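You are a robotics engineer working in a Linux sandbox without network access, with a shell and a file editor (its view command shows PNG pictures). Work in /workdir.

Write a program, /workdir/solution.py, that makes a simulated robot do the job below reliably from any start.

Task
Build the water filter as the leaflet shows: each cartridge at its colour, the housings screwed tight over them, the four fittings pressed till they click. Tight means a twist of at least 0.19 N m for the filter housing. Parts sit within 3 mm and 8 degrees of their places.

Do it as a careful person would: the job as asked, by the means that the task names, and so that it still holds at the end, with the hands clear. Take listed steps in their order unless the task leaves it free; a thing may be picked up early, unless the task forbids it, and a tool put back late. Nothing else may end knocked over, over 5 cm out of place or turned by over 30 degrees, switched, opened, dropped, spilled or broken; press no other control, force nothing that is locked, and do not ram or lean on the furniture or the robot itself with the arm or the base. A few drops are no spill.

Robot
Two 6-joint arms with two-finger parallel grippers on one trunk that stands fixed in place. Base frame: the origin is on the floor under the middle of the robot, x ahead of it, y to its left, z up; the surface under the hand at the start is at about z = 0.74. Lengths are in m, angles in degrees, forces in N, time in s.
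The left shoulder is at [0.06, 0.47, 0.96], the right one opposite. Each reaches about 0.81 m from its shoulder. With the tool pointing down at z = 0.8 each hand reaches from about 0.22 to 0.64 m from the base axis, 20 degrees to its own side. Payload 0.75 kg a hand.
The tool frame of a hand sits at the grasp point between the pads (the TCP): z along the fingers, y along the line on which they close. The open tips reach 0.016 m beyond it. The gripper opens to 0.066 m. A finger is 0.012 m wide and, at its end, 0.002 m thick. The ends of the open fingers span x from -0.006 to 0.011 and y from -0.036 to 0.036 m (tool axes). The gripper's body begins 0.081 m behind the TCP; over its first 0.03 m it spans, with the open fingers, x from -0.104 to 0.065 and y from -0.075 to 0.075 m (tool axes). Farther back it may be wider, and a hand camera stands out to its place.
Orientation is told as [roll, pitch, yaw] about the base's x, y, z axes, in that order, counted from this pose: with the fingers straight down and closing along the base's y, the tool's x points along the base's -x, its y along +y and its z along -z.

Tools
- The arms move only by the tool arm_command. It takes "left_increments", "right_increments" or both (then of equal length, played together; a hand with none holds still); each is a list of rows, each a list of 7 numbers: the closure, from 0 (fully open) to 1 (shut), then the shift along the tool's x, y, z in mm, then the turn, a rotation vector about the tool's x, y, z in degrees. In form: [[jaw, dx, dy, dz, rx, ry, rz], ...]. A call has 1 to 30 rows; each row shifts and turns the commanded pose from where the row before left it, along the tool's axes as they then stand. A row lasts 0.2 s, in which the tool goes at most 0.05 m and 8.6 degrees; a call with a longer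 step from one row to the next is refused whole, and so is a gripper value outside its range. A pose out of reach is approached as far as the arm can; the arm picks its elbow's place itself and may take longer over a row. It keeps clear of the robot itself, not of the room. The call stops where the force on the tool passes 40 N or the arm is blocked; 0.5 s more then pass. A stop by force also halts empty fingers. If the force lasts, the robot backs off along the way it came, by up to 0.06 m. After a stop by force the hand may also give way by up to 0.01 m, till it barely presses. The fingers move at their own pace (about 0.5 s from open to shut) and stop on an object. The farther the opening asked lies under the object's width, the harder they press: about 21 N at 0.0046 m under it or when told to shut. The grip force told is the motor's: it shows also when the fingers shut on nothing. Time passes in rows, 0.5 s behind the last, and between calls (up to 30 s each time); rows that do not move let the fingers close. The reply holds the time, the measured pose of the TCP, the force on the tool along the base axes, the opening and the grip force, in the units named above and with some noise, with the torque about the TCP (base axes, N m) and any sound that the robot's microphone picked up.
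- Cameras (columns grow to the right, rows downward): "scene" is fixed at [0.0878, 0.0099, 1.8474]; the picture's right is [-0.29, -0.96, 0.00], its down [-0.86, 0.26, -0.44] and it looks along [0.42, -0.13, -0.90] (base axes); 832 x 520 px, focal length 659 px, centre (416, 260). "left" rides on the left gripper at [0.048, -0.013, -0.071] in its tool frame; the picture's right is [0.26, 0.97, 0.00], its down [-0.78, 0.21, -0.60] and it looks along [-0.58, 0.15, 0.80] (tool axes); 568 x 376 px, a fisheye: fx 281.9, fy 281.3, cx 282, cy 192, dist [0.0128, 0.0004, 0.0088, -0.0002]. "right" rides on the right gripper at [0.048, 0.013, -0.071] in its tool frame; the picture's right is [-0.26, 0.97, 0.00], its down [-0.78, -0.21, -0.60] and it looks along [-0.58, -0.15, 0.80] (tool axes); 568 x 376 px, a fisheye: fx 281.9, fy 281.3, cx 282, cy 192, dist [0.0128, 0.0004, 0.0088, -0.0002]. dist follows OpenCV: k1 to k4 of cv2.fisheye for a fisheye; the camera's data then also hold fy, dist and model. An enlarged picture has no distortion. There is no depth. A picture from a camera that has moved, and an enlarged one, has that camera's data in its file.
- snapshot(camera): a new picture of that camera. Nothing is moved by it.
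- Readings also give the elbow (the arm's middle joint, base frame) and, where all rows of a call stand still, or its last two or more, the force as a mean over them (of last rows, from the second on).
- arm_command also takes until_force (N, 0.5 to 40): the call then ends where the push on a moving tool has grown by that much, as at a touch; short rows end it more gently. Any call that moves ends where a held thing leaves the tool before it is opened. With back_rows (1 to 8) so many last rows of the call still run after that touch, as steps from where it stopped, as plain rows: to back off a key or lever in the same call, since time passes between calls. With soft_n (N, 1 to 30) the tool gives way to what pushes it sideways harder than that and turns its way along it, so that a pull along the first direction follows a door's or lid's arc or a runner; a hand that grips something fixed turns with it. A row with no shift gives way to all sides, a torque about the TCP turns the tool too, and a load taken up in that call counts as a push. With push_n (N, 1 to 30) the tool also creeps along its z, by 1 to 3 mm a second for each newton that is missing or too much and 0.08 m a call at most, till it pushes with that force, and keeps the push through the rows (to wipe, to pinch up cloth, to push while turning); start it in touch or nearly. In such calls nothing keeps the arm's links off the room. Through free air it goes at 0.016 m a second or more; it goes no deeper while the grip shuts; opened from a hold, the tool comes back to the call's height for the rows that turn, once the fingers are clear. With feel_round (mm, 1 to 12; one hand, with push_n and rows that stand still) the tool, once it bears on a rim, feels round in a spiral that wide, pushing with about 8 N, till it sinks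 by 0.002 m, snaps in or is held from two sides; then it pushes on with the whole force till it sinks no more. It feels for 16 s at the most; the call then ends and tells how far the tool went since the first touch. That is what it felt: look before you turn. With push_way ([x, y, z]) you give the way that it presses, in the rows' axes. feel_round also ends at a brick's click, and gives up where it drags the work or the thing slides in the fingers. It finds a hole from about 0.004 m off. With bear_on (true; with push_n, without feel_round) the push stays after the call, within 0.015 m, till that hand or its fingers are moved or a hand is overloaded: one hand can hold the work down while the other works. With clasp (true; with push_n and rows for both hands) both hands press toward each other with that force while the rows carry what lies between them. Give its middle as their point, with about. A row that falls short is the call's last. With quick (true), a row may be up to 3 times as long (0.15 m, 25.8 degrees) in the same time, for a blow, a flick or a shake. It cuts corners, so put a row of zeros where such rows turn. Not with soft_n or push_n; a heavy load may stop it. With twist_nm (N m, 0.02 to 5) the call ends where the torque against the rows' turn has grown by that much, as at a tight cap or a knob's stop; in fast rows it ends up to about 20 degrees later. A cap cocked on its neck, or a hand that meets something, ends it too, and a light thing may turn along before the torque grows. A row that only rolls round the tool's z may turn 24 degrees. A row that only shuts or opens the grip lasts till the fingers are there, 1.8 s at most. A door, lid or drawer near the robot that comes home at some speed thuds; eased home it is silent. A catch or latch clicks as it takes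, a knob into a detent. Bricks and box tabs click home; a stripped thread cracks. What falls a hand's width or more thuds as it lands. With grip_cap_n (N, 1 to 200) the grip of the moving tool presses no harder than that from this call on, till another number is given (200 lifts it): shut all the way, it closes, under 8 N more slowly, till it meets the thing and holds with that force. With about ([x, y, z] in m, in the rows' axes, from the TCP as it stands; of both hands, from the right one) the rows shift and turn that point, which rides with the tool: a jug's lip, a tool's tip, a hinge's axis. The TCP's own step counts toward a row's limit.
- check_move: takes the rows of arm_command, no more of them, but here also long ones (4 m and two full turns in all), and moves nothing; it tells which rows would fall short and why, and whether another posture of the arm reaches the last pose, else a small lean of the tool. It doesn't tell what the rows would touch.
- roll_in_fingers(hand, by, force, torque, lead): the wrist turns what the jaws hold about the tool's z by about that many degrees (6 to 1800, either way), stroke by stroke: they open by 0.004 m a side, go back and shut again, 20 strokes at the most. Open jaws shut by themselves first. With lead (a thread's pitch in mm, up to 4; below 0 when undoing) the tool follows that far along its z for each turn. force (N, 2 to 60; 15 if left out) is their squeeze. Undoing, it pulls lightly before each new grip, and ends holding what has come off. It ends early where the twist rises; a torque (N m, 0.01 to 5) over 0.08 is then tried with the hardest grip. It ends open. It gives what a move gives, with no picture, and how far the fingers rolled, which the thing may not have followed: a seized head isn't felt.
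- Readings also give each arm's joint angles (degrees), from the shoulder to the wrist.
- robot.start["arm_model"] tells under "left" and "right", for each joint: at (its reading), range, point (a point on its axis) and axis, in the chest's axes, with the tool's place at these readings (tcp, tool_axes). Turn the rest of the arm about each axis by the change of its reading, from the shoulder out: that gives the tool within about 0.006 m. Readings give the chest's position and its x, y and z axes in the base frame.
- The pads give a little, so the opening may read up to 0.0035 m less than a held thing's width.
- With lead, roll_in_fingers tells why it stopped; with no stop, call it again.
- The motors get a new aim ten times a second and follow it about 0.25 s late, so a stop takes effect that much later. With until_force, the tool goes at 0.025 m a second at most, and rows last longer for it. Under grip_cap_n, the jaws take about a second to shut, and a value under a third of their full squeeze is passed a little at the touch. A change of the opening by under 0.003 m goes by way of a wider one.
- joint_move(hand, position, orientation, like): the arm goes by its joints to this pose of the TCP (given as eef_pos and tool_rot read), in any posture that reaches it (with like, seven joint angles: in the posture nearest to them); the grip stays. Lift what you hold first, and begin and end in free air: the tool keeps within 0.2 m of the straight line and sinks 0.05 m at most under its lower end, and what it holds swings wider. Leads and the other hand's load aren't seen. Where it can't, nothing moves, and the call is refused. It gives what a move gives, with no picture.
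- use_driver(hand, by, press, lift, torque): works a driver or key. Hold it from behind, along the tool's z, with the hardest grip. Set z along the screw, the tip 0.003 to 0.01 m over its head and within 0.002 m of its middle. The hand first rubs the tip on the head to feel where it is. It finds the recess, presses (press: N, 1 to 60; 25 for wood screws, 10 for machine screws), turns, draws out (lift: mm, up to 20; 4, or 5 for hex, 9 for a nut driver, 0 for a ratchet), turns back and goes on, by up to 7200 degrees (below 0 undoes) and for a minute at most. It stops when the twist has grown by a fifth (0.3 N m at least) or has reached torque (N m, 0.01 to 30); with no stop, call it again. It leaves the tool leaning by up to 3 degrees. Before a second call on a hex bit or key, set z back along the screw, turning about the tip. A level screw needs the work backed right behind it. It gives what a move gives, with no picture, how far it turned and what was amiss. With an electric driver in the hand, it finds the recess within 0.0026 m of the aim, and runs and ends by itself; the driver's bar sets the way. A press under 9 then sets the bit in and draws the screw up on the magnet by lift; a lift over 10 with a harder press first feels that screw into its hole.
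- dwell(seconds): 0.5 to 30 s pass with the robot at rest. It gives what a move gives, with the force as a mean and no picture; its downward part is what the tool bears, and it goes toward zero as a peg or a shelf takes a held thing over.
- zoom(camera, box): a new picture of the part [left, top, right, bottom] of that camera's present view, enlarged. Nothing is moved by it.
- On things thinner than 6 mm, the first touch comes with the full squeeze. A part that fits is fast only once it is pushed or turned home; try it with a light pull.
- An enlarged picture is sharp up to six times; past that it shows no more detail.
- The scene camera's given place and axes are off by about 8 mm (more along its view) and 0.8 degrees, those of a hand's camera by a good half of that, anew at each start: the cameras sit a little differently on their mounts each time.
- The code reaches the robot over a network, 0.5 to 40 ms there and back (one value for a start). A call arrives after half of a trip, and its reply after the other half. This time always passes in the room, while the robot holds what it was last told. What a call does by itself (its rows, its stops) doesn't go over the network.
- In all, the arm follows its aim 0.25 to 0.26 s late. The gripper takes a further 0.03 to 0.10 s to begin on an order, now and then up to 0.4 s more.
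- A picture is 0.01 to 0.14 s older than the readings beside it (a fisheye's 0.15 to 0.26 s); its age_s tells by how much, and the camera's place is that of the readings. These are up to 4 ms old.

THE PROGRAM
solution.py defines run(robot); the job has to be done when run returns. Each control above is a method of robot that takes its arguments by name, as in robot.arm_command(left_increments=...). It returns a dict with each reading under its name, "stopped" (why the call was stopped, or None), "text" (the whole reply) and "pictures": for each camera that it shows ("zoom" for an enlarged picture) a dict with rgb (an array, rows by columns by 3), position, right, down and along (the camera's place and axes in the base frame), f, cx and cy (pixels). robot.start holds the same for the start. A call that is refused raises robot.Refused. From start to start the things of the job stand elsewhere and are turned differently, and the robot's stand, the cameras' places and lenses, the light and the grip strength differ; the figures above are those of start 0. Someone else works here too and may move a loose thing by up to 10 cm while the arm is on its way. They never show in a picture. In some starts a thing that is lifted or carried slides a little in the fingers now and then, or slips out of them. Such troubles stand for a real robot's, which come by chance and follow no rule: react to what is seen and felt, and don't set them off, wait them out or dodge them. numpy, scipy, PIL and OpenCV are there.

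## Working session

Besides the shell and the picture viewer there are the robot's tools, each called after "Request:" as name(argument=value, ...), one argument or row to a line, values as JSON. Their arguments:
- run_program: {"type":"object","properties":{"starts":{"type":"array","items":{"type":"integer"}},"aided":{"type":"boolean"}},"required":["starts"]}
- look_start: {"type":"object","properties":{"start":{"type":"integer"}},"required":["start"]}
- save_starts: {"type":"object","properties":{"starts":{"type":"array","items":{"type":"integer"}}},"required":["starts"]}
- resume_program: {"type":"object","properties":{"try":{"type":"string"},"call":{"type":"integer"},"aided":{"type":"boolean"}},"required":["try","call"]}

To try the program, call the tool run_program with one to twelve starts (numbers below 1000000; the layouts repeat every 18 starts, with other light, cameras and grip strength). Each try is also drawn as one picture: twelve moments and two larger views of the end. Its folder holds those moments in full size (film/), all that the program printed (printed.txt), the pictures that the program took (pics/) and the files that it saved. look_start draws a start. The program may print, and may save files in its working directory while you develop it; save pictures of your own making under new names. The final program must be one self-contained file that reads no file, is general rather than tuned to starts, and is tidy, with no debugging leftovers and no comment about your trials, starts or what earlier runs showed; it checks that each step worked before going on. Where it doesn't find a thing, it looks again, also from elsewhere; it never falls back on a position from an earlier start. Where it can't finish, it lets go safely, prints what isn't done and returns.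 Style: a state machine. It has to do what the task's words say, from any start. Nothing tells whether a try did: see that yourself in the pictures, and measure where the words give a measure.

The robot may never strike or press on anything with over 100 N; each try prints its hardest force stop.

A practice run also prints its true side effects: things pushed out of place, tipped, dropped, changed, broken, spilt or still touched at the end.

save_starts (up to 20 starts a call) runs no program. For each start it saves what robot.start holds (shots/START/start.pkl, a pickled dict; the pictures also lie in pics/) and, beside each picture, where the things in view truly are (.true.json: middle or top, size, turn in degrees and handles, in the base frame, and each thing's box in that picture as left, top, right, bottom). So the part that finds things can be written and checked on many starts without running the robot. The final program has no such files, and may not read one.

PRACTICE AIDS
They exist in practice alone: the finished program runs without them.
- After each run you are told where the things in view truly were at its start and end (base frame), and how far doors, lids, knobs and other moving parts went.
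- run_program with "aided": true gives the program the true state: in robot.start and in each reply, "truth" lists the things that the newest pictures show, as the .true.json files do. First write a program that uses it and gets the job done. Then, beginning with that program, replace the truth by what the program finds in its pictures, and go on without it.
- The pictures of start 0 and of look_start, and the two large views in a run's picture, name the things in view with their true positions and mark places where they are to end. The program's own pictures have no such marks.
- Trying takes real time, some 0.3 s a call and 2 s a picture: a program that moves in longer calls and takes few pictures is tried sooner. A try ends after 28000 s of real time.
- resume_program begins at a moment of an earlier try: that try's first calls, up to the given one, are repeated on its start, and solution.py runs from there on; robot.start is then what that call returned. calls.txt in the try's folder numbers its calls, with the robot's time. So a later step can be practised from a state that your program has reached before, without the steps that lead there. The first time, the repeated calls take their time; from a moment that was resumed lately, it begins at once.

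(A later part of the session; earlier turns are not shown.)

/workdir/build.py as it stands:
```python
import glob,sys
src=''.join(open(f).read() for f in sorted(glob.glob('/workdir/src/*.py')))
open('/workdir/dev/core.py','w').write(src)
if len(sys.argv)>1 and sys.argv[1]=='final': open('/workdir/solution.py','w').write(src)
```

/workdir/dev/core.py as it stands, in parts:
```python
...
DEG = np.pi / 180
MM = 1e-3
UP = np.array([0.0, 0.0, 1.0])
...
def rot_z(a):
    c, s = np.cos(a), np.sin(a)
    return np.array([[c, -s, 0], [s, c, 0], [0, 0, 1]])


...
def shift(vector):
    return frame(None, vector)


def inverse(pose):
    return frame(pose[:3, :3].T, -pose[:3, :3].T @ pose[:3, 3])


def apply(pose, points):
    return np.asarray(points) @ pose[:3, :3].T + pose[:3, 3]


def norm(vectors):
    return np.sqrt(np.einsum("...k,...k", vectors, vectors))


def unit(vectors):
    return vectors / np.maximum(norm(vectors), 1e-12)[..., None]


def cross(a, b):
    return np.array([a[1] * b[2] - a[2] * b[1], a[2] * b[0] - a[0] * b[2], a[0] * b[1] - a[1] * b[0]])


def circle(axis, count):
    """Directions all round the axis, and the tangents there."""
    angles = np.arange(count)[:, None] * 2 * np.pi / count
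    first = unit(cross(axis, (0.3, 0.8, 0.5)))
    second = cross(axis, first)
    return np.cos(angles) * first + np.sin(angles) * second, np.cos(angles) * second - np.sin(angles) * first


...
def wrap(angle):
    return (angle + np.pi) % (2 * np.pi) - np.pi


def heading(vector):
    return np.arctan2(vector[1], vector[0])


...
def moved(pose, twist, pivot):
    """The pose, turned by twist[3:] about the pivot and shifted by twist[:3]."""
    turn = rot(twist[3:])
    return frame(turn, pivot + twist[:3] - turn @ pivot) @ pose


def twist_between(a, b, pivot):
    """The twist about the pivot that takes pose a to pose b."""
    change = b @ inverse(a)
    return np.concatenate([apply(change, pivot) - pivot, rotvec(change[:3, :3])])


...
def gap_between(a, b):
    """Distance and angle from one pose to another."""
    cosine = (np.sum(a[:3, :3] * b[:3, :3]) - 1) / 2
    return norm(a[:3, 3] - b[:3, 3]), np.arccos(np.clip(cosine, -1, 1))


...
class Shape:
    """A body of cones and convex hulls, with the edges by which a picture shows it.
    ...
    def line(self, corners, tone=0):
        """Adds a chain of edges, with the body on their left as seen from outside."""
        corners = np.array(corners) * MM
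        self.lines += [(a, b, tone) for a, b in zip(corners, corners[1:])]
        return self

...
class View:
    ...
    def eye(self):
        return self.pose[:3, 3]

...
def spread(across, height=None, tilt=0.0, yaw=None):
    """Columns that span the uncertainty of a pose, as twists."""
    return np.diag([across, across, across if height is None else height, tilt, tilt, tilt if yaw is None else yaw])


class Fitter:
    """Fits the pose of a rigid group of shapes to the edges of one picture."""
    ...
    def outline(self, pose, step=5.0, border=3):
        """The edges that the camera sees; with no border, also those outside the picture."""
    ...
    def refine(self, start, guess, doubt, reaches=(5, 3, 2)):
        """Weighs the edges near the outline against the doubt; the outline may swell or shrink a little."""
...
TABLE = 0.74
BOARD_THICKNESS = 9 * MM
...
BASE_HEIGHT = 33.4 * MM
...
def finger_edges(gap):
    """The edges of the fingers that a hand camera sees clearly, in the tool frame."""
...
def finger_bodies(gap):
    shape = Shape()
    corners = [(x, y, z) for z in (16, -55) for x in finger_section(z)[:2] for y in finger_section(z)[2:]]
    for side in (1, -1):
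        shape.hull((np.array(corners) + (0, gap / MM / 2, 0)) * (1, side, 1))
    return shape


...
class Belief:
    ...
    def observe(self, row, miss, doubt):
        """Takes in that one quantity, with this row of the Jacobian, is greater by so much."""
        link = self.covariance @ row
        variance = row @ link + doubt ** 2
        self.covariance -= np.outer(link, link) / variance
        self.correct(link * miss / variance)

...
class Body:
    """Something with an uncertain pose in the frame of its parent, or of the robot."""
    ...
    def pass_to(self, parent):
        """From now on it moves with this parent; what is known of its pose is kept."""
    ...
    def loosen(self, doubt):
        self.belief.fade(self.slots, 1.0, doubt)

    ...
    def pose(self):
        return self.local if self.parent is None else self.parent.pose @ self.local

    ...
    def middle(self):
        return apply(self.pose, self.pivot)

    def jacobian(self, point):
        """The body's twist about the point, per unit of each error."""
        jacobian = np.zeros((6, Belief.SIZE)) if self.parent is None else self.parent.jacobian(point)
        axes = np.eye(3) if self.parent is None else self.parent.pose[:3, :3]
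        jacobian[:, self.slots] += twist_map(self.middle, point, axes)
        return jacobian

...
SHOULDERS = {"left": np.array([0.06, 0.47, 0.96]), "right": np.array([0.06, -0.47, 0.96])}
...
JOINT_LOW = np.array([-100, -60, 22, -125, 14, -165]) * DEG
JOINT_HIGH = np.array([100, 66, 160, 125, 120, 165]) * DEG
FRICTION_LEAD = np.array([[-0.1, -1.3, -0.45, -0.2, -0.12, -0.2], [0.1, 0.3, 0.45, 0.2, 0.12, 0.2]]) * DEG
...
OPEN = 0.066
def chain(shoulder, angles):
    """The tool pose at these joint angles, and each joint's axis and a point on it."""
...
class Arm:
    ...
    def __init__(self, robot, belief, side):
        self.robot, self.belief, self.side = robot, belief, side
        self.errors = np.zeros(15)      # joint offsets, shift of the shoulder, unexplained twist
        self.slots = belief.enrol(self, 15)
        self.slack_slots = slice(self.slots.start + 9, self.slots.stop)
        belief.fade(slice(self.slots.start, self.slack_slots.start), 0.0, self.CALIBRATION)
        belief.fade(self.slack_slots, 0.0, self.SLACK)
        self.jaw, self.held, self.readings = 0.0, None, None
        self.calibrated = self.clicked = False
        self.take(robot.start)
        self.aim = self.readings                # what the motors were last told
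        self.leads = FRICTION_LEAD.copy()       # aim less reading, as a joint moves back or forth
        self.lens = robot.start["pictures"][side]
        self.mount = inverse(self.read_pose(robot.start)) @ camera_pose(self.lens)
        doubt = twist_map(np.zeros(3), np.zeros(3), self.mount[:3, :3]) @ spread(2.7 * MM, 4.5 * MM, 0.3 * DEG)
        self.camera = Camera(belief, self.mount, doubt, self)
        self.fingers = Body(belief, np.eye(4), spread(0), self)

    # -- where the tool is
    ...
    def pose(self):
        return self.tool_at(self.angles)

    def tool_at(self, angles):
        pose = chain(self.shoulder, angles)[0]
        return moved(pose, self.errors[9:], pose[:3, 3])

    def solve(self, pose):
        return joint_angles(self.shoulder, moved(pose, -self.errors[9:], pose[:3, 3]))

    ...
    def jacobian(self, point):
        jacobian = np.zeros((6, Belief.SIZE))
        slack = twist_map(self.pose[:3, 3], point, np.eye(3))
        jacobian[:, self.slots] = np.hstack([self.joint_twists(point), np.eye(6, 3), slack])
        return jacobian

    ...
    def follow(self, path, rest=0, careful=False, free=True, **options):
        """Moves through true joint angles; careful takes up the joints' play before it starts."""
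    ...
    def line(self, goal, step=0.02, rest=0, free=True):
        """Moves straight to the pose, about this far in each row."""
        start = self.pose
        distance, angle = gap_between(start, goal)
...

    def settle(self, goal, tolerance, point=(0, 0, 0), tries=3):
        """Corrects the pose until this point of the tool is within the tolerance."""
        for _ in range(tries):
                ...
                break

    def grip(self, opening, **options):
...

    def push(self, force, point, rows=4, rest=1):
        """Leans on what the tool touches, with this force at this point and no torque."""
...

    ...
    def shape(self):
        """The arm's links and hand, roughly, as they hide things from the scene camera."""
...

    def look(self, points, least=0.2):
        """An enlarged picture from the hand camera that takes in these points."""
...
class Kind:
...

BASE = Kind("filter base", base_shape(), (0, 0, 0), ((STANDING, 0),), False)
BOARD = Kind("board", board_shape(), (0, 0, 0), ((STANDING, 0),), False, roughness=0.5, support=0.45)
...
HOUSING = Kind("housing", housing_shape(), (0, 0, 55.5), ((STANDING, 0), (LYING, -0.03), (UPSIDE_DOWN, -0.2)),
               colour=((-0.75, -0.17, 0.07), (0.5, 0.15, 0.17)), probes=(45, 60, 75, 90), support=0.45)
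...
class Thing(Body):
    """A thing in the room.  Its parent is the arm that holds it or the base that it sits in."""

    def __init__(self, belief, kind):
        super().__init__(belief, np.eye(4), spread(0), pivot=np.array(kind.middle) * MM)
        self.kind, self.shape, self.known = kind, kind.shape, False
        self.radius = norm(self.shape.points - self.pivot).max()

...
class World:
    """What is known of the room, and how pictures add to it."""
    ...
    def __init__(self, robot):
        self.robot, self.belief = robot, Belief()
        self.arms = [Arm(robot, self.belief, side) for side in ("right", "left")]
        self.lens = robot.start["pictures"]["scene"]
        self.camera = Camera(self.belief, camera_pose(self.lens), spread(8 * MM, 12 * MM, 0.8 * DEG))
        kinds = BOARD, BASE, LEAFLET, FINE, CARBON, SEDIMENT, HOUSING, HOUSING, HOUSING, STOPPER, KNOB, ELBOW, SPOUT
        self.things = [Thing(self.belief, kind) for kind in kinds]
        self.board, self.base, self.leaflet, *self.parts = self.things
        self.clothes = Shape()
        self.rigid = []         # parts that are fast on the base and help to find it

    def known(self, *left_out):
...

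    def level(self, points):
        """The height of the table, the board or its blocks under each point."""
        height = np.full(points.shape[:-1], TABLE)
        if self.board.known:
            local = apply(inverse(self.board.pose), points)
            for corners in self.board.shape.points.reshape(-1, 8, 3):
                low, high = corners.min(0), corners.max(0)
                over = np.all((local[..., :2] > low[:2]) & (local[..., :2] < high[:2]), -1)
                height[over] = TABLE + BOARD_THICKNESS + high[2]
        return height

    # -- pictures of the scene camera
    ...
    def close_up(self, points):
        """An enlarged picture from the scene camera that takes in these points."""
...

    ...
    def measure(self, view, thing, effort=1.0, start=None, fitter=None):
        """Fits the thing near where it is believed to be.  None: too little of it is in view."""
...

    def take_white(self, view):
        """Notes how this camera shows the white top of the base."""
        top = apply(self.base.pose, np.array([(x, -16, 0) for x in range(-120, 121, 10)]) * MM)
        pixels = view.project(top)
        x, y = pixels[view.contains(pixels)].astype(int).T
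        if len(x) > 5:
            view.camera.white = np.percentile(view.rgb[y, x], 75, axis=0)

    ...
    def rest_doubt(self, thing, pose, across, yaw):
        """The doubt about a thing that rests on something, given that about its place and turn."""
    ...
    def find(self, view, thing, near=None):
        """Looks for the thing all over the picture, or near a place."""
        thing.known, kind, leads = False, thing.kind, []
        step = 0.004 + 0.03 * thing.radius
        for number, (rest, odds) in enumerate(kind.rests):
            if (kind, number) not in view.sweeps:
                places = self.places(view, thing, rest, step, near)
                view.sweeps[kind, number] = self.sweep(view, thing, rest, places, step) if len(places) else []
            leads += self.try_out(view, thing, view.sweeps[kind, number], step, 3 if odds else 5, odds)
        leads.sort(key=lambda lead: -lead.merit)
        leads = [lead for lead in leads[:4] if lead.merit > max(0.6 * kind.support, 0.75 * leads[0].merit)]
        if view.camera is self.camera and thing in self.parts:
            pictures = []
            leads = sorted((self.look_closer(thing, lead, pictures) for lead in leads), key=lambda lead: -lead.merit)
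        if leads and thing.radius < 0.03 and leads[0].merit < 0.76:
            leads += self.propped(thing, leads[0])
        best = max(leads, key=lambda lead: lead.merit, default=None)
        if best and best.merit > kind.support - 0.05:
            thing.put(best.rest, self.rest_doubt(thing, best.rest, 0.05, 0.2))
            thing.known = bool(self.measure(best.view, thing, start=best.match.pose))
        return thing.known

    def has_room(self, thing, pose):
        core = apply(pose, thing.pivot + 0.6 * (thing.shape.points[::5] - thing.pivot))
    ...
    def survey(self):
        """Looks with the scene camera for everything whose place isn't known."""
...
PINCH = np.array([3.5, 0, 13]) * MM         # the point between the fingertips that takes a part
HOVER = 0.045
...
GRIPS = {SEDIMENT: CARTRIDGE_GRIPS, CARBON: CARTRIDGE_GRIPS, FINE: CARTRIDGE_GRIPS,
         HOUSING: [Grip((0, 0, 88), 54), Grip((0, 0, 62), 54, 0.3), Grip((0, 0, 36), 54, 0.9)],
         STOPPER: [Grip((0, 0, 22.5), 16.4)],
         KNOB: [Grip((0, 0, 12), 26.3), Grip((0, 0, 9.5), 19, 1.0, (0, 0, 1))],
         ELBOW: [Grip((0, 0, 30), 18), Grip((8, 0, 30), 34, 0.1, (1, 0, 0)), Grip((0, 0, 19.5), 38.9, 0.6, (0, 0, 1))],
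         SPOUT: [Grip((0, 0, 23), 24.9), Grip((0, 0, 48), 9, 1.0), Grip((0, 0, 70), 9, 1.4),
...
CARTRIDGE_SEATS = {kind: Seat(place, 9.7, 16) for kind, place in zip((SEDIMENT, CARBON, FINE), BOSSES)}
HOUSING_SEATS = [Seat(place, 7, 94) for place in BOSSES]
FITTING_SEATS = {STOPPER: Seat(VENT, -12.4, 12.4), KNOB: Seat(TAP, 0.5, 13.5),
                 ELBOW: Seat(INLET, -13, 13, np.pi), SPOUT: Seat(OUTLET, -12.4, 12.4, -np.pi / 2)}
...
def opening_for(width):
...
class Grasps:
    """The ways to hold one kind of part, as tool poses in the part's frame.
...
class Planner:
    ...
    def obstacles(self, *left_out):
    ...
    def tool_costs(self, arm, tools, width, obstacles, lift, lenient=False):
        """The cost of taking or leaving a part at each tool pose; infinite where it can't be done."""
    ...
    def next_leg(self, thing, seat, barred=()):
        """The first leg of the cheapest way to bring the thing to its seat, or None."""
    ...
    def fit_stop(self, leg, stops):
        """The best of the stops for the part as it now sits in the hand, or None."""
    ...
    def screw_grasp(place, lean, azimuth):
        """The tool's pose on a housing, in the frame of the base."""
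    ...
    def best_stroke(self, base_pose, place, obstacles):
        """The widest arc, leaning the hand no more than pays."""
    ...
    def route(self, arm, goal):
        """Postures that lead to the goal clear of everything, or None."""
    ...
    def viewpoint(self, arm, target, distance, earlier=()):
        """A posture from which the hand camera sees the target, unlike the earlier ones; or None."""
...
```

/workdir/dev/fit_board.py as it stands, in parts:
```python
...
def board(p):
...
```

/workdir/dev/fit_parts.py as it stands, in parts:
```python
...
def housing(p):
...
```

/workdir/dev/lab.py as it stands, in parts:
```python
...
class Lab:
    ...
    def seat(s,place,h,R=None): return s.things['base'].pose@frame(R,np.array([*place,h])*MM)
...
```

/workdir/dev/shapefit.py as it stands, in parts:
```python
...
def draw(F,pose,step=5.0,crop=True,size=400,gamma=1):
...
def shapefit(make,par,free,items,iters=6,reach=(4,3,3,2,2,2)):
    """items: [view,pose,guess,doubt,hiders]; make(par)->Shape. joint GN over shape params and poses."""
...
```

```bash
cd /workdir; sed -i 's/JOINT_HIGH = np.array(\[100, 66,/JOINT_HIGH = np.array([100, 69,/' src/f_arm.py
python3 - <<'EOF'
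def sub(f,a,b):
    s=open(f).read(); assert s.count(a)==1,(f,a,s.count(a)); open(f,'w').write(s.replace(a,b))
sub('src/g_world.py','''        """The height of the table, the board or its blocks under each point."""
        height = np.full(points.shape[:-1], TABLE)
        if self.board.known:
            local = apply(inverse(self.board.pose), points)
            for corners in self.board.shape.points.reshape(-1, 8, 3):
                low, high = corners.min(0), corners.max(0)
                over = np.all((local[..., :2] > low[:2]) & (local[..., :2] < high[:2]), -1)
                height[over] = TABLE + BOARD_THICKNESS + high[2]
        return height
''','''        """The height of the table, the board, its blocks or the base under each point."""
        height = np.full(points.shape[:-1], TABLE)
        for thing, top in ((self.board, TABLE + BOARD_THICKNESS), (self.base, TABLE + BOARD_THICKNESS + BASE_HEIGHT)):
            local = apply(inverse(thing.pose), points)
            for corners in thing.shape.points[:8 * len(thing.shape.hulls) * thing.known].reshape(-1, 8, 3):
                low, high = corners.min(0), corners.max(0)
                height[np.all((local[..., :2] > low[:2]) & (local[..., :2] < high[:2]), -1)] = top + high[2]
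        return height

    def ground(self, thing):
        """Takes in that a loose part rests on what is under it."""
        points = thing.points
        levels = self.level(points[:, None] + circle(UP, 4)[0] * 4 * MM)
        surely, perhaps = points[:, 2] - levels.min(1), points[:, 2] - levels.max(1)
        gaps = surely if surely.min() < 0 else perhaps
        if surely.min() < 0 or 0 < perhaps.min() < 8 * MM:
            self.belief.observe(thing.jacobian(points[gaps.argmin()])[2], -gaps.min(), 0.7 * MM)
''')
sub('src/g_world.py','''    def take_white(self, view):''','''    def track(self, view, thing, doubts):
        """Measures the thing, allowing for ever greater movement until it is found."""
        fitter, kept = self.fitter(view, thing), self.belief.covariance.copy()
        for number, doubt in enumerate(doubts):
            thing.loosen(doubt)
            seen = self.measure(view, thing, 1 + number, fitter=fitter)
            if seen:
                if thing in self.parts and thing.parent is None:
                    self.ground(thing)
                return True
            self.belief.covariance = kept.copy()
            if seen is None:
                return None
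        return False

    def is_there(self, view, thing):
        """Whether the picture bears out the thing's place.  None: too little of it is in view."""
        fitter = self.fitter(view, thing)
        whole = len(Fitter(view, fitter.members, thing.pivot).outline(thing.pose, border=None)[0])
        match = fitter.refine(thing.pose, thing.pose, spread(2 * MM, tilt=0.002 / thing.radius), (5, 3, 2))
        return None if match.count < max(0.6 * whole, 12) else match.support > 0.8 * thing.kind.support

    def refresh(self):
        """Forgets the places of things that the scene camera no longer shows there."""
        loose = [thing for thing in self.known(self.board, self.leaflet) if thing.parent is None]
        view = self.close_up(np.vstack([thing.points for thing in loose]))
        for thing in loose:
            if self.is_there(view, thing) is False and self.is_there(self.close_up(thing.points), thing) is False:
                thing.known = False

    def take_white(self, view):''')
sub('src/g_world.py','''            thing.known = bool(self.measure(best.view, thing, start=best.match.pose))
''','''            thing.known = bool(self.measure(best.view, thing, start=best.match.pose))
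            if thing.known and thing in self.parts:
                self.ground(thing)
''')
EOF
cat > src/i_skills.py <<'EOF'


# ------------------------------------------------------------------------------------ skills

IN_HAND = (spread(0.8 * MM, tilt=1.5 * DEG), spread(5 * MM, tilt=10 * DEG))
NUDGED = (spread(0.5 * MM, 0.1 * MM, 0.05 * DEG, 0.2 * DEG), spread(8 * MM, 1 * MM, 0.3 * DEG, 3 * DEG))
THREAD_PITCH = 2 * MM
THREAD_LENGTH = 1075 * DEG


class Setback(Exception):
    """Something did not work out; the job looks again and goes on from what it sees."""


def raised(pose, height):
    return shift(UP * height) @ pose


def cube(centre, half):
    return centre + np.vstack([np.eye(3), -np.eye(3)]) * half


class Skills:
    """What the arms can do."""

    def __init__(self, world, planner):
        self.world, self.planner = world, planner

    # -- getting about

    def go(self, arm, posture):
        """Takes the arm to a posture through free air."""
        path = self.planner.route(arm, posture)
        if path is None:
            raise Setback("no free way for the arm")
        if not arm.follow(path, rest=1):
            raise Setback("the arm met something on its way")

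    def park(self, arm):
        """Takes the arm to its side, out of the scene camera's view."""
        posture = np.array([72 if arm.side == "left" else -72, -18, 102, 0, 96, 0]) * DEG
        if np.abs(arm.angles - posture).max() > 0.2:
            self.go(arm, posture)

    def call(self, arm):
        """Makes room for this arm; the first time, it learns where its fingers and camera truly are."""
        world = self.world
        for other in world.arms:
            if other is not arm:
                self.park(other)
        if arm.calibrated:
            return
        earlier = []
        for _ in range(3):
            posture = self.planner.viewpoint(arm, world.base.middle, 0.22, earlier)
            if posture is None:
                break
            earlier.append(posture)
            self.go(arm, posture)
            self.see_fingers(arm)
            view = arm.look(world.base.points)
            if world.measure(view, world.base, 3) is False:
                self.find_base(view)
            world.take_white(view)
        arm.calibrated = True

    def see_fingers(self, arm):
        view = arm.look(apply(arm.pose, [(0, 0.05, -0.02), (0, -0.05, -0.02), (0, 0, 0.03)]))
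        self.world.measure(view, arm.fingers, 3, fitter=Fitter(view, [(finger_edges(arm.gap), np.eye(4))], np.zeros(3)))

    def find_base(self, view):
        if self.world.track(view, self.world.base, NUDGED) is False:
            self.world.base.known = False
            raise Setback("the base is not where it was")

    def look_at(self, arm, thing, earlier=()):
        """Brings a hand camera to bear on a loose part and measures it."""
        posture = self.planner.viewpoint(arm, thing.middle, 0.13 + thing.radius, earlier)
        if posture is not None:
            self.go(arm, posture)
            self.see_loose(arm, thing)
        return posture

    def see_loose(self, arm, thing):
        world = self.world
        view = arm.look(cube(thing.middle, thing.radius + 0.02))
        doubts = [world.rest_doubt(thing, thing.pose, across, across / thing.radius) for across in (0.7 * MM, 6 * MM)]
        if world.track(view, thing, [0.4 * doubts[0], doubts[1]]) is False:
            thing.known = False
            raise Setback(f"the {thing.kind.name} is not where it was")

    # -- picking

    def pick(self, leg):
        arm, thing, planner = leg.arm, leg.thing, self.planner
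        self.call(arm)
        arm.jaw = 1 - opening_for(leg.width) / OPEN
        self.go(arm, arm.solve(raised(thing.pose @ leg.grasp, HOVER)))
        for height in (HOVER, 0.018):
            self.see_loose(arm, thing)
            tool = thing.pose @ leg.grasp
            if planner.tool_costs(arm, tool[None], leg.width, planner.obstacles(thing), HOVER, True)[0] == np.inf:
                raise Setback(f"the {thing.kind.name} needs another grasp")
            if height == HOVER:
                arm.settle(raised(tool, HOVER), 5 * MM, PINCH, 1)
                arm.line(raised(tool, 0.018), 0.012, rest=1)
        arm.settle(raised(tool, 0.018), 3 * MM, PINCH, 1)
        arm.line(tool, 0.006)
        arm.settle(tool, 1.5 * MM, PINCH, 2)
        if norm(apply(arm.pose, PINCH) - apply(tool, PINCH)) > 6 * MM:
            self.let_go(arm, leg.width)
            raise Setback(f"the fingers did not get round the {thing.kind.name}")
        thing.pass_to(arm)
        arm.grip(0)
        if abs(arm.gap + 1.5 * MM - leg.width) > 4.5 * MM:
            thing.pass_to(None)
            self.let_go(arm, leg.width)
            raise Setback(f"the fingers missed the {thing.kind.name}")
        arm.held = thing
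        self.centre_in_hand(leg)
        arm.line(raised(arm.pose, HOVER), 0.012, rest=1)
        self.see_held(arm, arm.look(thing.points))

    @staticmethod
    def centre_in_hand(leg):
        """Shutting the fingers has pushed the part into line with them."""
        thing, planned = leg.thing, inverse(leg.grasp)
        change = twist_between(thing.local, planned, PINCH) * (0, 1, 0, 0.7, 0, 0.7)
        thing.local = moved(thing.local, change, PINCH)
        thing.loosen(np.diag([0.7 * MM, 0.7 * MM, 0.7 * MM, 3 * DEG, 2.5 * DEG, 3 * DEG]))

    def see_held(self, arm, view):
        thing = arm.held
        if arm.gap < 4 * MM:
            arm.held, thing.known = None, False
            thing.pass_to(None)
            raise Setback(f"the {thing.kind.name} slipped out of the fingers")
        return self.world.track(view, thing, IN_HAND)

    def let_go(self, arm, width, height=HOVER):
        arm.grip(opening_for(width))
        arm.held = None
        arm.line(raised(arm.pose, height), 0.012, rest=1)

    # -- putting

    def see_stop(self, arm, stop):
        """Measures what is held against what it is to go on or in."""
        view = arm.look(np.vstack([arm.held.points, cube(stop.pose[:3, 3], 0.06 if stop.support else 0.0)]))
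        if stop.support is self.world.base:
            self.find_base(view)
        elif stop.support is not None:
            self.world.track(view, stop.support, NUDGED)
        self.see_held(arm, view)

    def bring(self, leg):
        """Brings the held part over its stop and lines it up there."""
        arm, thing = leg.arm, leg.thing
        for height in (0.022, 0.022, 0.005):
            stop = self.planner.fit_stop(leg, [leg.stop])
            if stop is None:
                raise Setback(f"the {thing.kind.name} can't be put there as it is held")
            leg.stop = stop
            tool = raised(stop.pose, stop.depth + height) @ inverse(thing.local)
            distance, angle = gap_between(arm.pose, tool)
            if distance > 0.035 or angle > 12 * DEG:
                self.go(arm, arm.solve(tool))
            elif distance > 3 * MM or angle > 1.5 * DEG:
                arm.line(tool, 0.006, rest=1)
            else:
                continue
            self.see_stop(arm, stop)

    def height_over(self, thing, stop):
        return (inverse(stop.pose) @ thing.pose)[2, 3] if stop.support else thing.middle[2] - apply(stop.pose, thing.pivot)[2]

    def lower(self, leg, aside=(0, 0, 0)):
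        """Lowers the part onto or into its stop; returns how far above its place it stays."""
        arm, thing, stop = leg.arm, leg.thing, leg.stop
        start = self.height_over(thing, stop)
        rest = shift(aside) @ stop.pose @ inverse(thing.local)
        arm.settle(raised(rest, start), 0.7 * MM, thing.local[:3, 3], 2)
        for height, step in ((stop.depth - 0.006, 0.003), (min(stop.depth - 0.006, 0.008), 0.01), (-0.004, 0.004)):
            if self.height_over(thing, stop) > height + 1 * MM:
                arm.line(raised(rest, height), step, free=False)
                if self.height_over(thing, stop) > max(height, 0) + 4.5 * MM:
                    break
        return self.height_over(thing, stop)

    def put(self, leg):
        """Sets the held part in its stop, and keeps hold of it."""
        arm, thing = leg.arm, leg.thing
        for attempt in range(6):
            self.bring(leg)
            stop = leg.stop
            aside = 1.3 * MM * (attempt > 1) * rot_z(attempt * np.pi / 2) @ unit((thing.middle - arm.camera.pose[:3, 3]) * (1, 1, 0))
            if self.lower(leg, aside) < (6 * MM if stop.depth else 12 * MM):
                return
            arm.line(raised(arm.pose, stop.depth + 0.012 - self.height_over(thing, stop)), 0.006, rest=1)
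            thing.loosen(spread(1 * MM, tilt=2 * DEG))
            self.see_stop(arm, stop)
        raise Setback(f"the {thing.kind.name} does not go in")

    def press(self, arm, thing):
        """Presses straight down till it clicks."""
        for force in (8, 14, 20, 27):
            if not arm.clicked:
                arm.push(-UP * force, thing.pose[:3, 3])
        arm.push(np.zeros(3), thing.pose[:3, 3], rows=2, rest=0)
        return arm.clicked

    def leave(self, leg):
        """Lets go of the part where it is, draws back and measures it."""
        arm, thing, world = leg.arm, leg.thing, self.world
        arm.push(np.zeros(3), thing.middle, rows=1, rest=0)
        thing.pass_to(world.base if leg.stop.support is world.base else None)
        self.let_go(arm, leg.width)
        if thing.parent is None:
            thing.loosen(spread(1 * MM, tilt=3 * DEG))
            return self.see_loose(arm, thing)
        return self.see_seated(arm, thing)

    def see_seated(self, arm, thing):
        view = arm.look(np.vstack([thing.points, cube(thing.pose[:3, 3], 0.06)]))
        self.find_base(view)
        return self.world.track(view, thing, (spread(1 * MM, tilt=2 * DEG), spread(5 * MM, tilt=8 * DEG)))

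    # -- screwing

    def screw(self, housing, place, stroke):
        """Turns the housing down its thread, stroke by stroke, till it is tight."""
        arm, base, turned = stroke.arm, self.world.base, 0.0
        azimuths = np.linspace(stroke.first, stroke.last, int((stroke.first - stroke.last) / (7 * DEG)) + 2)

        def posture(azimuth, height):
            return arm.solve(raised(base.pose @ self.planner.screw_grasp(place, stroke.lean, azimuth), height))

        self.call(arm)
        arm.jaw = 0.0
        self.go(arm, posture(stroke.first, 0.035))
        while turned < 2 * THREAD_LENGTH:
            self.find_base(arm.look(cube(housing.pose[:3, 3], 0.11)))
            arm.follow([posture(stroke.first, height) for height in (0.024, 0.012, 0.004, 0)], careful=True)
            arm.grip(0)
            before = arm.pose
            drops = (azimuths - stroke.first) * THREAD_PITCH / (2 * np.pi)
            tight = not arm.follow([posture(*entry) for entry in zip(azimuths, drops)], free=False, twist_nm=0.2)
            angle = (heading(before[:3, 1]) - heading(arm.pose[:3, 1]) + 15 * DEG) % (2 * np.pi) - 15 * DEG
            turned += angle
            if tight:
                tight = self.tighten(arm, housing, turned)
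            arm.grip(OPEN)
            if tight:
                arm.line(raised(arm.pose, 0.035), 0.012, rest=1)
                return
            back = np.linspace(stroke.first - angle, stroke.first, int(abs(angle) / (7 * DEG)) + 2)
            arm.follow([posture(back[0], height) for height in (0.012, 0.024)] + [posture(azimuth, 0.035) for azimuth in back], careful=True)
        raise Setback("a housing does not get tight")

    def tighten(self, arm, housing, turned):
        axis, start = housing.pose[:3, 3], arm.pose
        for k in range(1, 7):
            arm.follow([arm.solve(moved(start, np.array([0, 0, 0, 0, 0, -4 * k * DEG]), axis))], free=False, rest=1)
            torque = arm.reply[arm.side + "_wrist_torque"][2] + cross(arm.pose[:3, 3] - axis, arm.reply[arm.side + "_contact_force"])[2]
            print(f"    turned {turned / DEG:.0f} +{4 * k} got {wrap(heading(start[:3, 1]) - heading(arm.pose[:3, 1])) / DEG:.1f} torque {torque:.2f}")
            if torque > 0.42:
                return True
        return False
EOF
cat > src/j_job.py <<'EOF'


# ----------------------------------------------------------------------------- state machine

@dataclass(eq=False)
class Step:
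    """One thing to be done; steps of one stage may be taken in any order."""
    stage: int
    kind: Kind
    seat: Seat
    thing: Thing = None     # the part, once it sits in this place
    done: bool = False
    setbacks: int = 0


class Job:
    """Each state is a method that returns the next state, or None at the end."""

    MOST_SETBACKS = 8

    def __init__(self, robot):
        self.world = World(robot)
        self.planner = Planner(self.world)
        self.skills = Skills(self.world, self.planner)
        self.steps = [Step(0, kind, seat) for kind, seat in CARTRIDGE_SEATS.items()]
        self.steps += [Step(1, HOUSING, seat) for seat in HOUSING_SEATS]
        self.steps += [Step(2 + number, kind, seat) for number, (kind, seat) in enumerate(FITTING_SEATS.items())]
        self.step, self.leg, self.barred = self.steps[0], None, []

    def run(self):
        state = self.look_round
        while state is not None:
            try:
                state = state()
            except (Setback, self.world.robot.Refused) as trouble:
                print(f"Setback: {trouble}.")
                self.step.setbacks += 1
                state = self.choose if self.step.setbacks < self.MOST_SETBACKS else self.finish

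    def look_round(self):
        """Clears the view and finds everything whose place isn't known."""
        for arm in self.world.arms:
            self.skills.park(arm)
        self.world.survey()
        if not (self.world.base.known and self.world.board.known):
            raise Setback("the base or its board is not to be seen")
        return self.choose

    def due(self):
        """The steps that may be taken now."""
        left = [step for step in self.steps if not step.done]
        begun = [step for step in left if step.thing is not None]
        return begun or [step for step in left if step.stage == left[0].stage]

    def choose(self):
        """Plans the next leg."""
        world, due = self.world, self.due()
        if not due:
            return self.finish
        if world.base.known:
            world.refresh()
        if not world.base.known:
            return self.look_round
        if self.leg and self.leg.arm.held:
            return self.put
        self.step = due[0]
        if self.step.thing is not None:
            return self.screw
        if self.step.kind is HOUSING:
            due = [max(due, key=lambda step: min(norm(apply(world.base.pose, step.seat.pose[:3, 3]) - arm.shoulder) for arm in world.arms))]
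        loose = [(step, thing) for step in due for thing in world.parts if thing.kind is step.kind and thing.parent is None]
        if not all(thing.known for _, thing in loose):
            self.step.setbacks += 1
            return self.look_round if self.step.setbacks < self.MOST_SETBACKS else self.finish
        legs = [(self.planner.next_leg(thing, step.seat, self.barred), step) for step, thing in loose]
        legs = [entry for entry in legs if entry[0] is not None]
        if not legs:
            thing = loose[0][1]
            self.skills.call(arm := min(world.arms, key=lambda arm: norm(thing.middle - arm.shoulder)))
            self.skills.look_at(arm, thing)
            raise Setback(f"no way to take the {thing.kind.name}")
        self.leg, self.step = min(legs, key=lambda entry: entry[0].cost)
        return self.pick

    def pick(self):
        self.skills.pick(self.leg)
        return self.put

    def put(self):
        leg, step = self.leg, self.step
        leg.arm.clicked = False
        self.skills.put(leg)
        if leg.stop.support is not self.world.base:
            self.skills.leave(leg)
            return self.choose
        if step.kind in FITTING_SEATS:
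            self.skills.press(leg.arm, leg.thing)
        self.skills.leave(leg)
        step.thing = leg.thing
        if step.kind is HOUSING:
            return self.screw
        step.done = True
        return self.choose

    def screw(self):
        world, step = self.world, self.step
        inside = [other.thing for other in self.steps if other.seat.place == step.seat.place]
        stroke = self.planner.best_stroke(world.base.pose, step.seat.place, self.planner.obstacles(*inside))
        if stroke is None:
            raise Setback("no room to turn the housing")
        self.skills.screw(step.thing, step.seat.place, stroke)
        self.skills.see_seated(stroke.arm, step.thing)
        step.done = True
        return self.choose

    def finish(self):
        for arm in self.world.arms:
            self.skills.park(arm)
        for step in self.steps:
            if not step.done:
                print(f"Not done: the {step.kind.name}.")


def run(robot):
    Job(robot).run()
EOF
python3 - <<'EOF'
import os; os.chdir('/workdir')
def sub(f,a,b):
    s=open(f).read(); assert s.count(a)==1,(f,a,s.count(a)); open(f,'w').write(s.replace(a,b))
sub('src/f_arm.py','''        self.fingers = Body(belief, np.eye(4), spread(0), self)
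''','')
sub('src/g_world.py','''        self.clothes = Shape()
        self.rigid''','''        self.fingers = {arm: Thing(self.belief, FINGERS, arm) for arm in self.arms}
        self.clothes = Shape()
        self.rigid''')
sub('src/g_world.py','''    def __init__(self, belief, kind):
        super().__init__(belief, np.eye(4), spread(0), pivot=np.array(kind.middle) * MM)''','''    def __init__(self, belief, kind, parent=None):
        super().__init__(belief, np.eye(4), spread(0), parent, np.array(kind.middle) * MM)''')
sub('src/g_world.py','''BASE = Kind(''','''FINGERS = Kind("fingers", finger_bodies(0), (0, 0, 0), ())
BASE = Kind(''')
sub('src/i_skills.py','self.world.measure(view, arm.fingers, 3,','self.world.measure(view, self.world.fingers[arm], 3,')
EOF
cat > dev/dbg.py <<'EOF'
"""dev hooks: logging, overlays, checkpoints. Nothing here goes into the final file."""
import core,pickle,time,os,traceback,builtins
from core import *
import shapefit
np.set_printoptions(precision=1,suppress=True,linewidth=220)
S=dict(n=0,calls=0,job=None,t=0,f=None,last=None,verbose=False)
def log(*a,show=False):
    if S['f'] is None: S['f']=open('log.txt','a')
    print(f"[{S['calls']} t{S['t']:.0f}]",*a,file=S['f'],flush=True)
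    if show or S['verbose']: builtins.print(f"[{S['calls']}]",*a)
core.print=lambda *a: log(*a,show=not str(a[0]).startswith('   '))
class Rob:
    def __init__(s,r): s._r=r; s.start=r.start; s.Refused=r.Refused
    def __getattr__(s,k):
        f=getattr(s._r,k)
        def g(**kw):
            r=f(**kw); S['calls']+=1; S['t']=r.get('time_s') or S['t']
            if r.get('truth'): S['truth']=r['truth']
            h=[l for l in r['text'].split('\n') if 'heard' in l]
            if h or r.get('stopped'): log('  !!',*h,r.get('stopped') or '')
            return r
        return g
def wrap_(cls,name,before=None,after=None):
    f=getattr(cls,name)
    def g(self,*a,**k):
        if before: before(self,*a,**k)
        r=f(self,*a,**k)
        if after: after(r,self,*a,**k)
        return r
    g.__name__=name; setattr(cls,name,g)
def keep(r,self,*a,**k): S['last']=(self,r)
wrap_(Fitter,'refine',after=keep)
def m0(self,view,thing,*a,**k): S['last']=None; S['p0']=inverse(view.camera.pose)@thing.pose; S['c0']=view.camera.pose
def m1(r,self,view,thing,*a,**k):
    if S['last'] is None: log('    see',thing.kind.name,r); return
    F,m=S['last']; tw=twist_between(S['c0']@S['p0'],m.pose,apply(m.pose,thing.pivot)); S['n']+=1
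    log(f"    see#{S['n']}",thing.kind.name,r,f'sup {m.support:.2f} n {m.count} st {m.strain:.1f}',tw[:3]/MM,tw[3:]/DEG)
    if view.camera is not self.camera or not r:
        try: cv2.imwrite(f"v{S['n']:03d}.jpg",shapefit.draw(F,m.pose,crop=False,size=568)[...,::-1],[1,80])
        except Exception as e: log('draw',e)
wrap_(World,'measure',m0,m1)
def line1(r,self,goal,*a,**k):
    t=twist_between(goal,self.pose,goal[:3,3]); log('   line z',round(goal[2,3],4),'err',t[:3]/MM,t[3:]/DEG,'F',self.reply[self.side+'_contact_force'])
wrap_(Arm,'line',after=line1)
def go1(r,self,arm,q):
    goal=arm.tool_at(q); t=twist_between(goal,arm.pose,goal[:3,3]); log('   go',arm.side,(q/DEG).round().astype(int),'err',t[:3]/MM,t[3:]/DEG)
wrap_(Skills,'go',after=go1)
wrap_(Arm,'grip',after=lambda r,s,o,**k: log('   grip',round(o,4),'gap',s.gap,s.reply[s.side+'_finger_force'],'F',s.reply[s.side+'_contact_force']))
def push1(r,s,force,*a,**k):
    th=s.held; log('   push',force,'F',s.reply[s.side+'_contact_force'],'' if th is None else (inverse(S['job'].world.base.pose)@th.pose)[:3,3]/MM)
wrap_(Arm,'push',after=push1)
wrap_(Skills,'lower',after=lambda r,s,leg,*a: log('  lower ->',round(r/MM,1),'off',(inverse(leg.stop.pose)@leg.thing.pose)[:3,3]/MM))
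def seated(r,s,arm,th): log('  seated',th.kind.name,r,th.local[:3,3]/MM,'tilt %.1f yaw %.1f'%(np.degrees(np.arccos(min(th.local[2,2],1))),heading(th.local[:3,0])/DEG))
wrap_(Skills,'see_seated',after=seated)
wrap_(World,'is_there',after=lambda r,s,v,th: r is False and log('    not there',th.kind.name,round(S['last'][1].support,2),S['last'][1].count))
wrap_(Planner,'best_stroke',after=lambda r,*a: log('  stroke',r and (r.arm.side,round(r.lean/DEG),round((r.first-r.last)/DEG))))
def desc(leg):
    a=leg.thing.pose@leg.grasp; T=leg.stop.pose@leg.grasp; s=leg.stop.support
    return f"{leg.thing.kind.name} {leg.arm.side} w{leg.width/MM:.0f} {np.degrees(np.arccos(-a[2,2])):.0f}>{np.degrees(np.arccos(-T[2,2])):.0f} {'table' if s is None else s.kind.name} c{leg.cost:.1f}"
def save(job,state):
    W=job.world; rb=W.robot; W.robot=None; P=job.planner.grasps; job.planner.grasps=None
    for a in W.arms: a.robot=None
    class Pk(pickle.Pickler):
        def persistent_id(s,o):
            if isinstance(o,Kind): return ('k',o.name)
            if isinstance(o,np.ndarray) and o.ndim==3 and o.dtype==np.uint8: return ('z',o.shape)
    Pk(open(f"ck{S['calls']}.pkl",'wb')).dump((job,state,S['n']))
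    W.robot=rb; job.planner.grasps=P
    for a in W.arms: a.robot=rb
def load(path,robot):
    kinds={k.name:k for k in vars(core).values() if isinstance(k,Kind)}
    class U(pickle.Unpickler):
        def persistent_load(s,p): return kinds[p[1]] if p[0]=='k' else np.zeros(p[1],np.uint8)
    job,state,S['n']=U(open(path,'rb')).load(); W=job.world; W.robot=robot; job.planner.grasps={k:Grasps(k) for k in GRIPS}
    for a in W.arms: a.robot=robot
    for t in W.things: t.shape=t.kind.shape
    S['calls']=int(path.split('ck')[-1][:-4]); return job,state
class Halt(BaseException): pass
def hook_states(until):
    for name in [n for n,f in vars(Job).items() if callable(f) and n in STATES]:
        def b(self,name=name):
            if until and until(self,name): raise Halt
            log(name.upper(),desc(self.leg) if name=='pick' else ''); save(self,name)
        wrap_(Job,name,b)
STATES='look_round choose pick put screw finish inspect move_base search press_home set_down'.split()
def main(robot,ck=None,until=None,verbose=False):
    S['verbose']=verbose; R=Rob(robot); t=time.time(); c=time.process_time(); hook_states(until)
    try:
        if ck: job,state=load(ck,R); S['job']=job; job.run(getattr(job,state))
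        else: job=S['job']=Job(R); job.run()
    except Halt: pass
    except Exception: log(traceback.format_exc()[-700:],show=True)
    log(f"END t{S['t']:.0f} real {time.time()-t:.0f} cpu {time.process_time()-c:.0f}",''.join('x' if s.done else '.' for s in S['job'].steps),show=True)
EOF
sed -i 's/    def run(self):\n//' src/j_job.py; python3 - <<'EOF'
import os; os.chdir('/workdir')
def sub(f,a,b):
    s=open(f).read(); assert s.count(a)==1,(f,a,s.count(a)); open(f,'w').write(s.replace(a,b))
sub('src/j_job.py','''    def run(self):
        state = self.look_round
''','''    def run(self, state):
''')
sub('src/j_job.py','''    Job(robot).run()''','''    job = Job(robot)
    job.run(job.look_round)''')
sub('dev/dbg.py','job=S[\'job\']=Job(R); job.run()','job=S[\'job\']=Job(R); job.run(job.look_round)')
EOF
cat > solution.py <<'EOF'
import sys; sys.path.insert(0,'/workdir/dev')
import dbg
def run(robot): dbg.main(robot)
EOF
python3 build.py; cat dev/shapefit.py | head -30; cd dev; python3 -c "
import dbg,core,numpy as np
from core import *
print(chain(SHOULDERS['right'],np.array([-72,-18,102,0,96,0])*DEG)[0].round(2))"
```

```text
from core import *
import data
def draw(F,pose,step=5.0,crop=True,size=400,gamma=1):
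    v=F.view; p,t,tn=F.outline(pose,step); im=(255*(v.rgb/255.)**gamma).astype(np.uint8)
    if len(p)==0: return cv2.resize(im,(size,size))
    px,al=F.directions(p,t); off,cl=F.offsets(px,al,tn,3)
    lo,hi=px.min(0),px.max(0); c=(lo+hi)/2; h=max(hi-lo)*0.6+5
    if not crop: c=v.size/2; h=max(v.size)/2
    k=size/(2*h); im=cv2.warpAffine(im,np.array([[k,0,size/2-k*c[0]],[0,k,size/2-k*c[1]]]),(size,size),flags=cv2.INTER_CUBIC if k>1 else cv2.INTER_AREA)
    for x,o,w in zip(px,off,cl):
        cv2.circle(im,tuple(np.int32(((x-c)*k+size/2)*16)),14,(0,255,0) if w>0.5 and abs(o)<1 else (255,255,0) if w>0.5 else (255,0,255),-1,cv2.LINE_AA,4)
    return im
def shapefit(make,par,free,items,iters=6,reach=(4,3,3,2,2,2)):
    """items: [view,pose,guess,doubt,hiders]; make(par)->Shape. joint GN over shape params and poses."""
    par=dict(par)
    for it in range(iters):
        S=make(par); H=np.eye(len(free))/3.0**2; g=np.zeros(len(free)); sup=[]
        alt=[make({**par,k:par[k]+0.05}) for k in free]
        for item in items:
            v,pose,guess,doubt,hid=item
            F=Fitter(v,[(S,np.eye(4))],(0,0,0),hid); m=F.refine(pose,guess,doubt,(reach[it],2)); item[1]=pose=m.pose; sup.append(m.support)
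            p,t,tn=F.outline(pose,2.5); px,al=F.directions(p,t); off,cl=F.offsets(px,al,tn,reach[it])
            n=np.c_[-al[:,1],al[:,0]]; J=[]
            for A in alt:
                p2,t2,_=Fitter(v,[(A,np.eye(4))],(0,0,0),hid).outline(pose,2.5)
                d=norm(p[:,None]-p2[None])+0.003*(1-t@t2.T); j=d.argmin(1)
                q=p2[j]+t2[j]*np.sum((p-p2[j])*t2[j],1)[:,None]
                col=np.sum((v.project(q)-px)*n,1)/0.05; col[norm(q-p)>0.12e-3]=0; J.append(col)
            J=np.array(J).T; Jp=F.slopes(p,al,pose[:3,3])@doubt
            w=cl*np.maximum(1-(off/(reach[it]+.5))**2,0)**2
[0] [[-0.3  0.9 -0.   0.1]
 [ 0.9  0.3  0.  -0.7]
 [ 0.   0.  -1.   1.1]
 [ 0.   0.   0.   1. ]]
```

Request:
run_program(
  starts=[15,10],
)

```text
start 15: the program ran to its end; ended at 77 s after 80 calls; force stops 0; side effects: none; picture: runs/016_start15/film.png
truly, at the start (base frame, m): filter base middle [0.493, -0.122, 0.777], turned -2.0 degrees; sediment cartridge middle [0.433, -0.003, 0.795], turned -112.0 degrees; carbon cartridge middle [0.477, 0.115, 0.795], turned 98.0 degrees; fine cartridge middle [0.499, 0.054, 0.795], turned -34.0 degrees; filter housing middle [0.412, -0.337, 0.804], turned -58.0 degrees; filter housing middle [0.478, -0.447, 0.804], turned -89.0 degrees; filter housing middle [0.569, -0.249, 0.804], turned 33.0 degrees; vent stopper middle [0.626, 0.045, 0.754], turned -106.0 degrees; tap knob middle [0.297, -0.465, 0.758], turned -108.0 degrees; inlet elbow middle [0.287, -0.235, 0.757], turned -126.0 degrees; spout middle [0.259, -0.1, 0.753], turned 53.0 degrees; water filter parts board middle [0.422, -0.169, 0.752], turned -89.0 degrees; red long-sleeved top middle [0.5, 0.248, 0.768], its own corners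 (two of the hem, then the upper outer ends) [[0.513, 0.164, 0.744], [0.469, 0.173, 0.741], [0.427, 0.252, 0.755], [0.498, 0.308, 0.755]], the middle of its top edge [0.419, 0.269, 0.753], 15% lying open; folded teal t-shirt middle [0.373, -0.608, 0.771], turned -89.0 degrees; folded teal t-shirt middle [0.366, -0.603, 0.75], turned -91.0 degrees; yellow t-shirt middle [0.593, -0.595, 0.769], its own corners (two of the hem, then the upper outer ends) [[0.642, -0.615, 0.742], [0.576, -0.61, 0.741], [0.508, -0.615, 0.741], [0.659, -0.557, 0.741]], the middle of its top edge [0.539, -0.58, 0.762], 20% lying open
truly, at the end (base frame, m): filter base middle [0.493, -0.122, 0.777], turned -2.0 degrees; sediment cartridge middle [0.433, -0.003, 0.795], turned -112.0 degrees; carbon cartridge middle [0.477, 0.115, 0.795], turned 98.0 degrees; fine cartridge middle [0.499, 0.054, 0.795], turned -34.0 degrees; filter housing middle [0.412, -0.337, 0.804], turned -58.0 degrees; filter housing middle [0.478, -0.447, 0.804], turned -89.0 degrees; filter housing middle [0.569, -0.249, 0.804], turned 33.0 degrees; vent stopper middle [0.626, 0.045, 0.754], turned -106.0 degrees; tap knob middle [0.297, -0.465, 0.758], turned -108.0 degrees; inlet elbow middle [0.287, -0.235, 0.757], turned -126.0 degrees; spout middle [0.259, -0.1, 0.753], turned 53.0 degrees; water filter parts board middle [0.422, -0.169, 0.752], turned -89.0 degrees; red long-sleeved top middle [0.5, 0.248, 0.768], its own corners (two of the hem, then the upper outer ends) [[0.513, 0.164, 0.744], [0.469, 0.173, 0.741], [0.427, 0.252, 0.755], [0.498, 0.308, 0.755]], the middle of its top edge [0.419, 0.269, 0.753], 15% lying open; folded teal t-shirt middle [0.373, -0.608, 0.771], turned -89.0 degrees; folded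 teal t-shirt middle [0.366, -0.603, 0.75], turned -91.0 degrees
[1] Setback: row 1 steps farther than a row can; nothing moved.
[31] Setback: row 10 steps farther than a row can; nothing moved.
[44] Setback: row 1 steps farther than a row can; nothing moved.
[48] Setback: row 1 steps farther than a row can; nothing moved.
[52] Setback: row 1 steps farther than a row can; nothing moved.
[56] Setback: row 1 steps farther than a row can; nothing moved.
[60] Setback: row 1 steps farther than a row can; nothing moved.
[64] Setback: row 1 steps farther than a row can; nothing moved.
[68] Setback: row 1 steps farther than a row can; nothing moved.
[68] Setback: row 1 steps farther than a row can; nothing moved.
[70] Not done: the sediment cartridge.
[70] Not done: the carbon cartridge.
[70] Not done: the fine cartridge.
[70] Not done: the housing.
[70] Not done: the housing.
[70] Not done: the housing.
[70] Not done: the vent stopper.
[70] Not done: the tap knob.
[70] Not done: the inlet elbow.
[70] Not done: the spout.
[70] END t77 real 195 cpu 45 ..........

start 10: the program ran to its end; ended at 83 s after 73 calls; force stops 1, the hardest at 40 N; side effects: none; picture: runs/016_start10/film.png
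truly, at the start (base frame, m): filter base middle [0.475, -0.17, 0.778], turned -90.0 degrees; sediment cartridge middle [0.453, 0.022, 0.795], turned 92.0 degrees; carbon cartridge middle [0.543, 0.089, 0.795], turned -58.0 degrees; fine cartridge middle [0.645, -0.032, 0.786], turned 11.0 degrees; filter housing middle [0.412, -0.342, 0.804], turned 1.0 degrees; filter housing middle [0.48, -0.45, 0.804], turned -90.0 degrees; filter housing middle [0.647, -0.353, 0.795], turned -4.0 degrees; vent stopper middle [0.317, -0.048, 0.763], turned 176.0 degrees; tap knob middle [0.25, -0.122, 0.754], turned -17.0 degrees; inlet elbow middle [0.418, 0.075, 0.757], turned -88.0 degrees; spout middle [0.306, -0.302, 0.759], turned 150.0 degrees; water filter parts board middle [0.43, -0.17, 0.752], turned -90.0 degrees; red long-sleeved top middle [0.5, 0.248, 0.768], its own corners (two of the hem, then the upper outer ends) [[0.513, 0.164, 0.744], [0.469, 0.173, 0.741], [0.427, 0.252, 0.755], [0.498, 0.308, 0.755]], the middle of its top edge [0.419, 0.269, 0.753], 15% lying open; folded teal t-shirt middle [0.373, -0.608, 0.771], turned -89.0 degrees; folded teal t-shirt middle [0.366, -0.603, 0.75], turned -91.0 degrees; yellow t-shirt middle [0.593, -0.595, 0.769], its own corners (two of the hem, then the upper outer ends) [[0.642, -0.615, 0.742], [0.576, -0.61, 0.741], [0.508, -0.615, 0.741], [0.659, -0.557, 0.741]], the middle of its top edge [0.539, -0.58, 0.762], 20% lying open
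truly, at the end (base frame, m): filter base middle [0.593, -0.127, 0.778], turned -100.0 degrees; sediment cartridge middle [0.583, 0.064, 0.795], turned 85.0 degrees; carbon cartridge middle [0.681, 0.121, 0.795], turned -65.0 degrees; fine cartridge middle [0.741, -0.023, 0.786], turned 9.0 degrees; filter housing middle [0.501, -0.292, 0.804], turned -5.0 degrees; filter housing middle [0.556, -0.407, 0.804], turned -97.0 degrees; filter housing middle [0.711, -0.352, 0.795], turned -18.0 degrees; vent stopper middle [0.441, 0.011, 0.763], turned 169.0 degrees; tap knob middle [0.254, -0.121, 0.749], turned -19.0 degrees; inlet elbow middle [0.555, 0.122, 0.757], turned -94.0 degrees; spout middle [0.4, -0.24, 0.759], turned 143.0 degrees; water filter parts board middle [0.539, -0.124, 0.752], turned -97.0 degrees; water filter leaflet middle [0.863, -0.145, 0.873], turned -87.0 degrees; red long-sleeved top middle [0.513, 0.264, 0.768], its own corners (two of the hem, then the upper outer ends) [[0.552, 0.196, 0.744], [0.513, 0.202, 0.742], [0.435, 0.253, 0.754], [0.499, 0.318, 0.751]], the middle of its top edge [0.424, 0.269, 0.754], 15% lying open
[1] Setback: row 1 steps farther than a row can; nothing moved.
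[20] Setback: row 10 steps farther than a row can; nothing moved.
[33] Setback: the sediment cartridge is not where it was.
[34] Setback: row 1 steps farther than a row can; nothing moved.
[46] Setback: row 11 steps farther than a row can; nothing moved.
[61] Setback: the fingers did not get round the fine cartridge.
[65] Setback: the fine cartridge is not where it was.
[66] Setback: row 1 steps farther than a row can; nothing moved.
[68] Not done: the sediment cartridge.
[68] Not done: the carbon cartridge.
[68] Not done: the fine cartridge.
[68] Not done: the housing.
[68] Not done: the housing.
[68] Not done: the housing.
[68] Not done: the vent stopper.
[68] Not done: the tap knob.
[68] Not done: the inlet elbow.
[68] Not done: the spout.
[68] END t83 real 229 cpu 35 ..........
```

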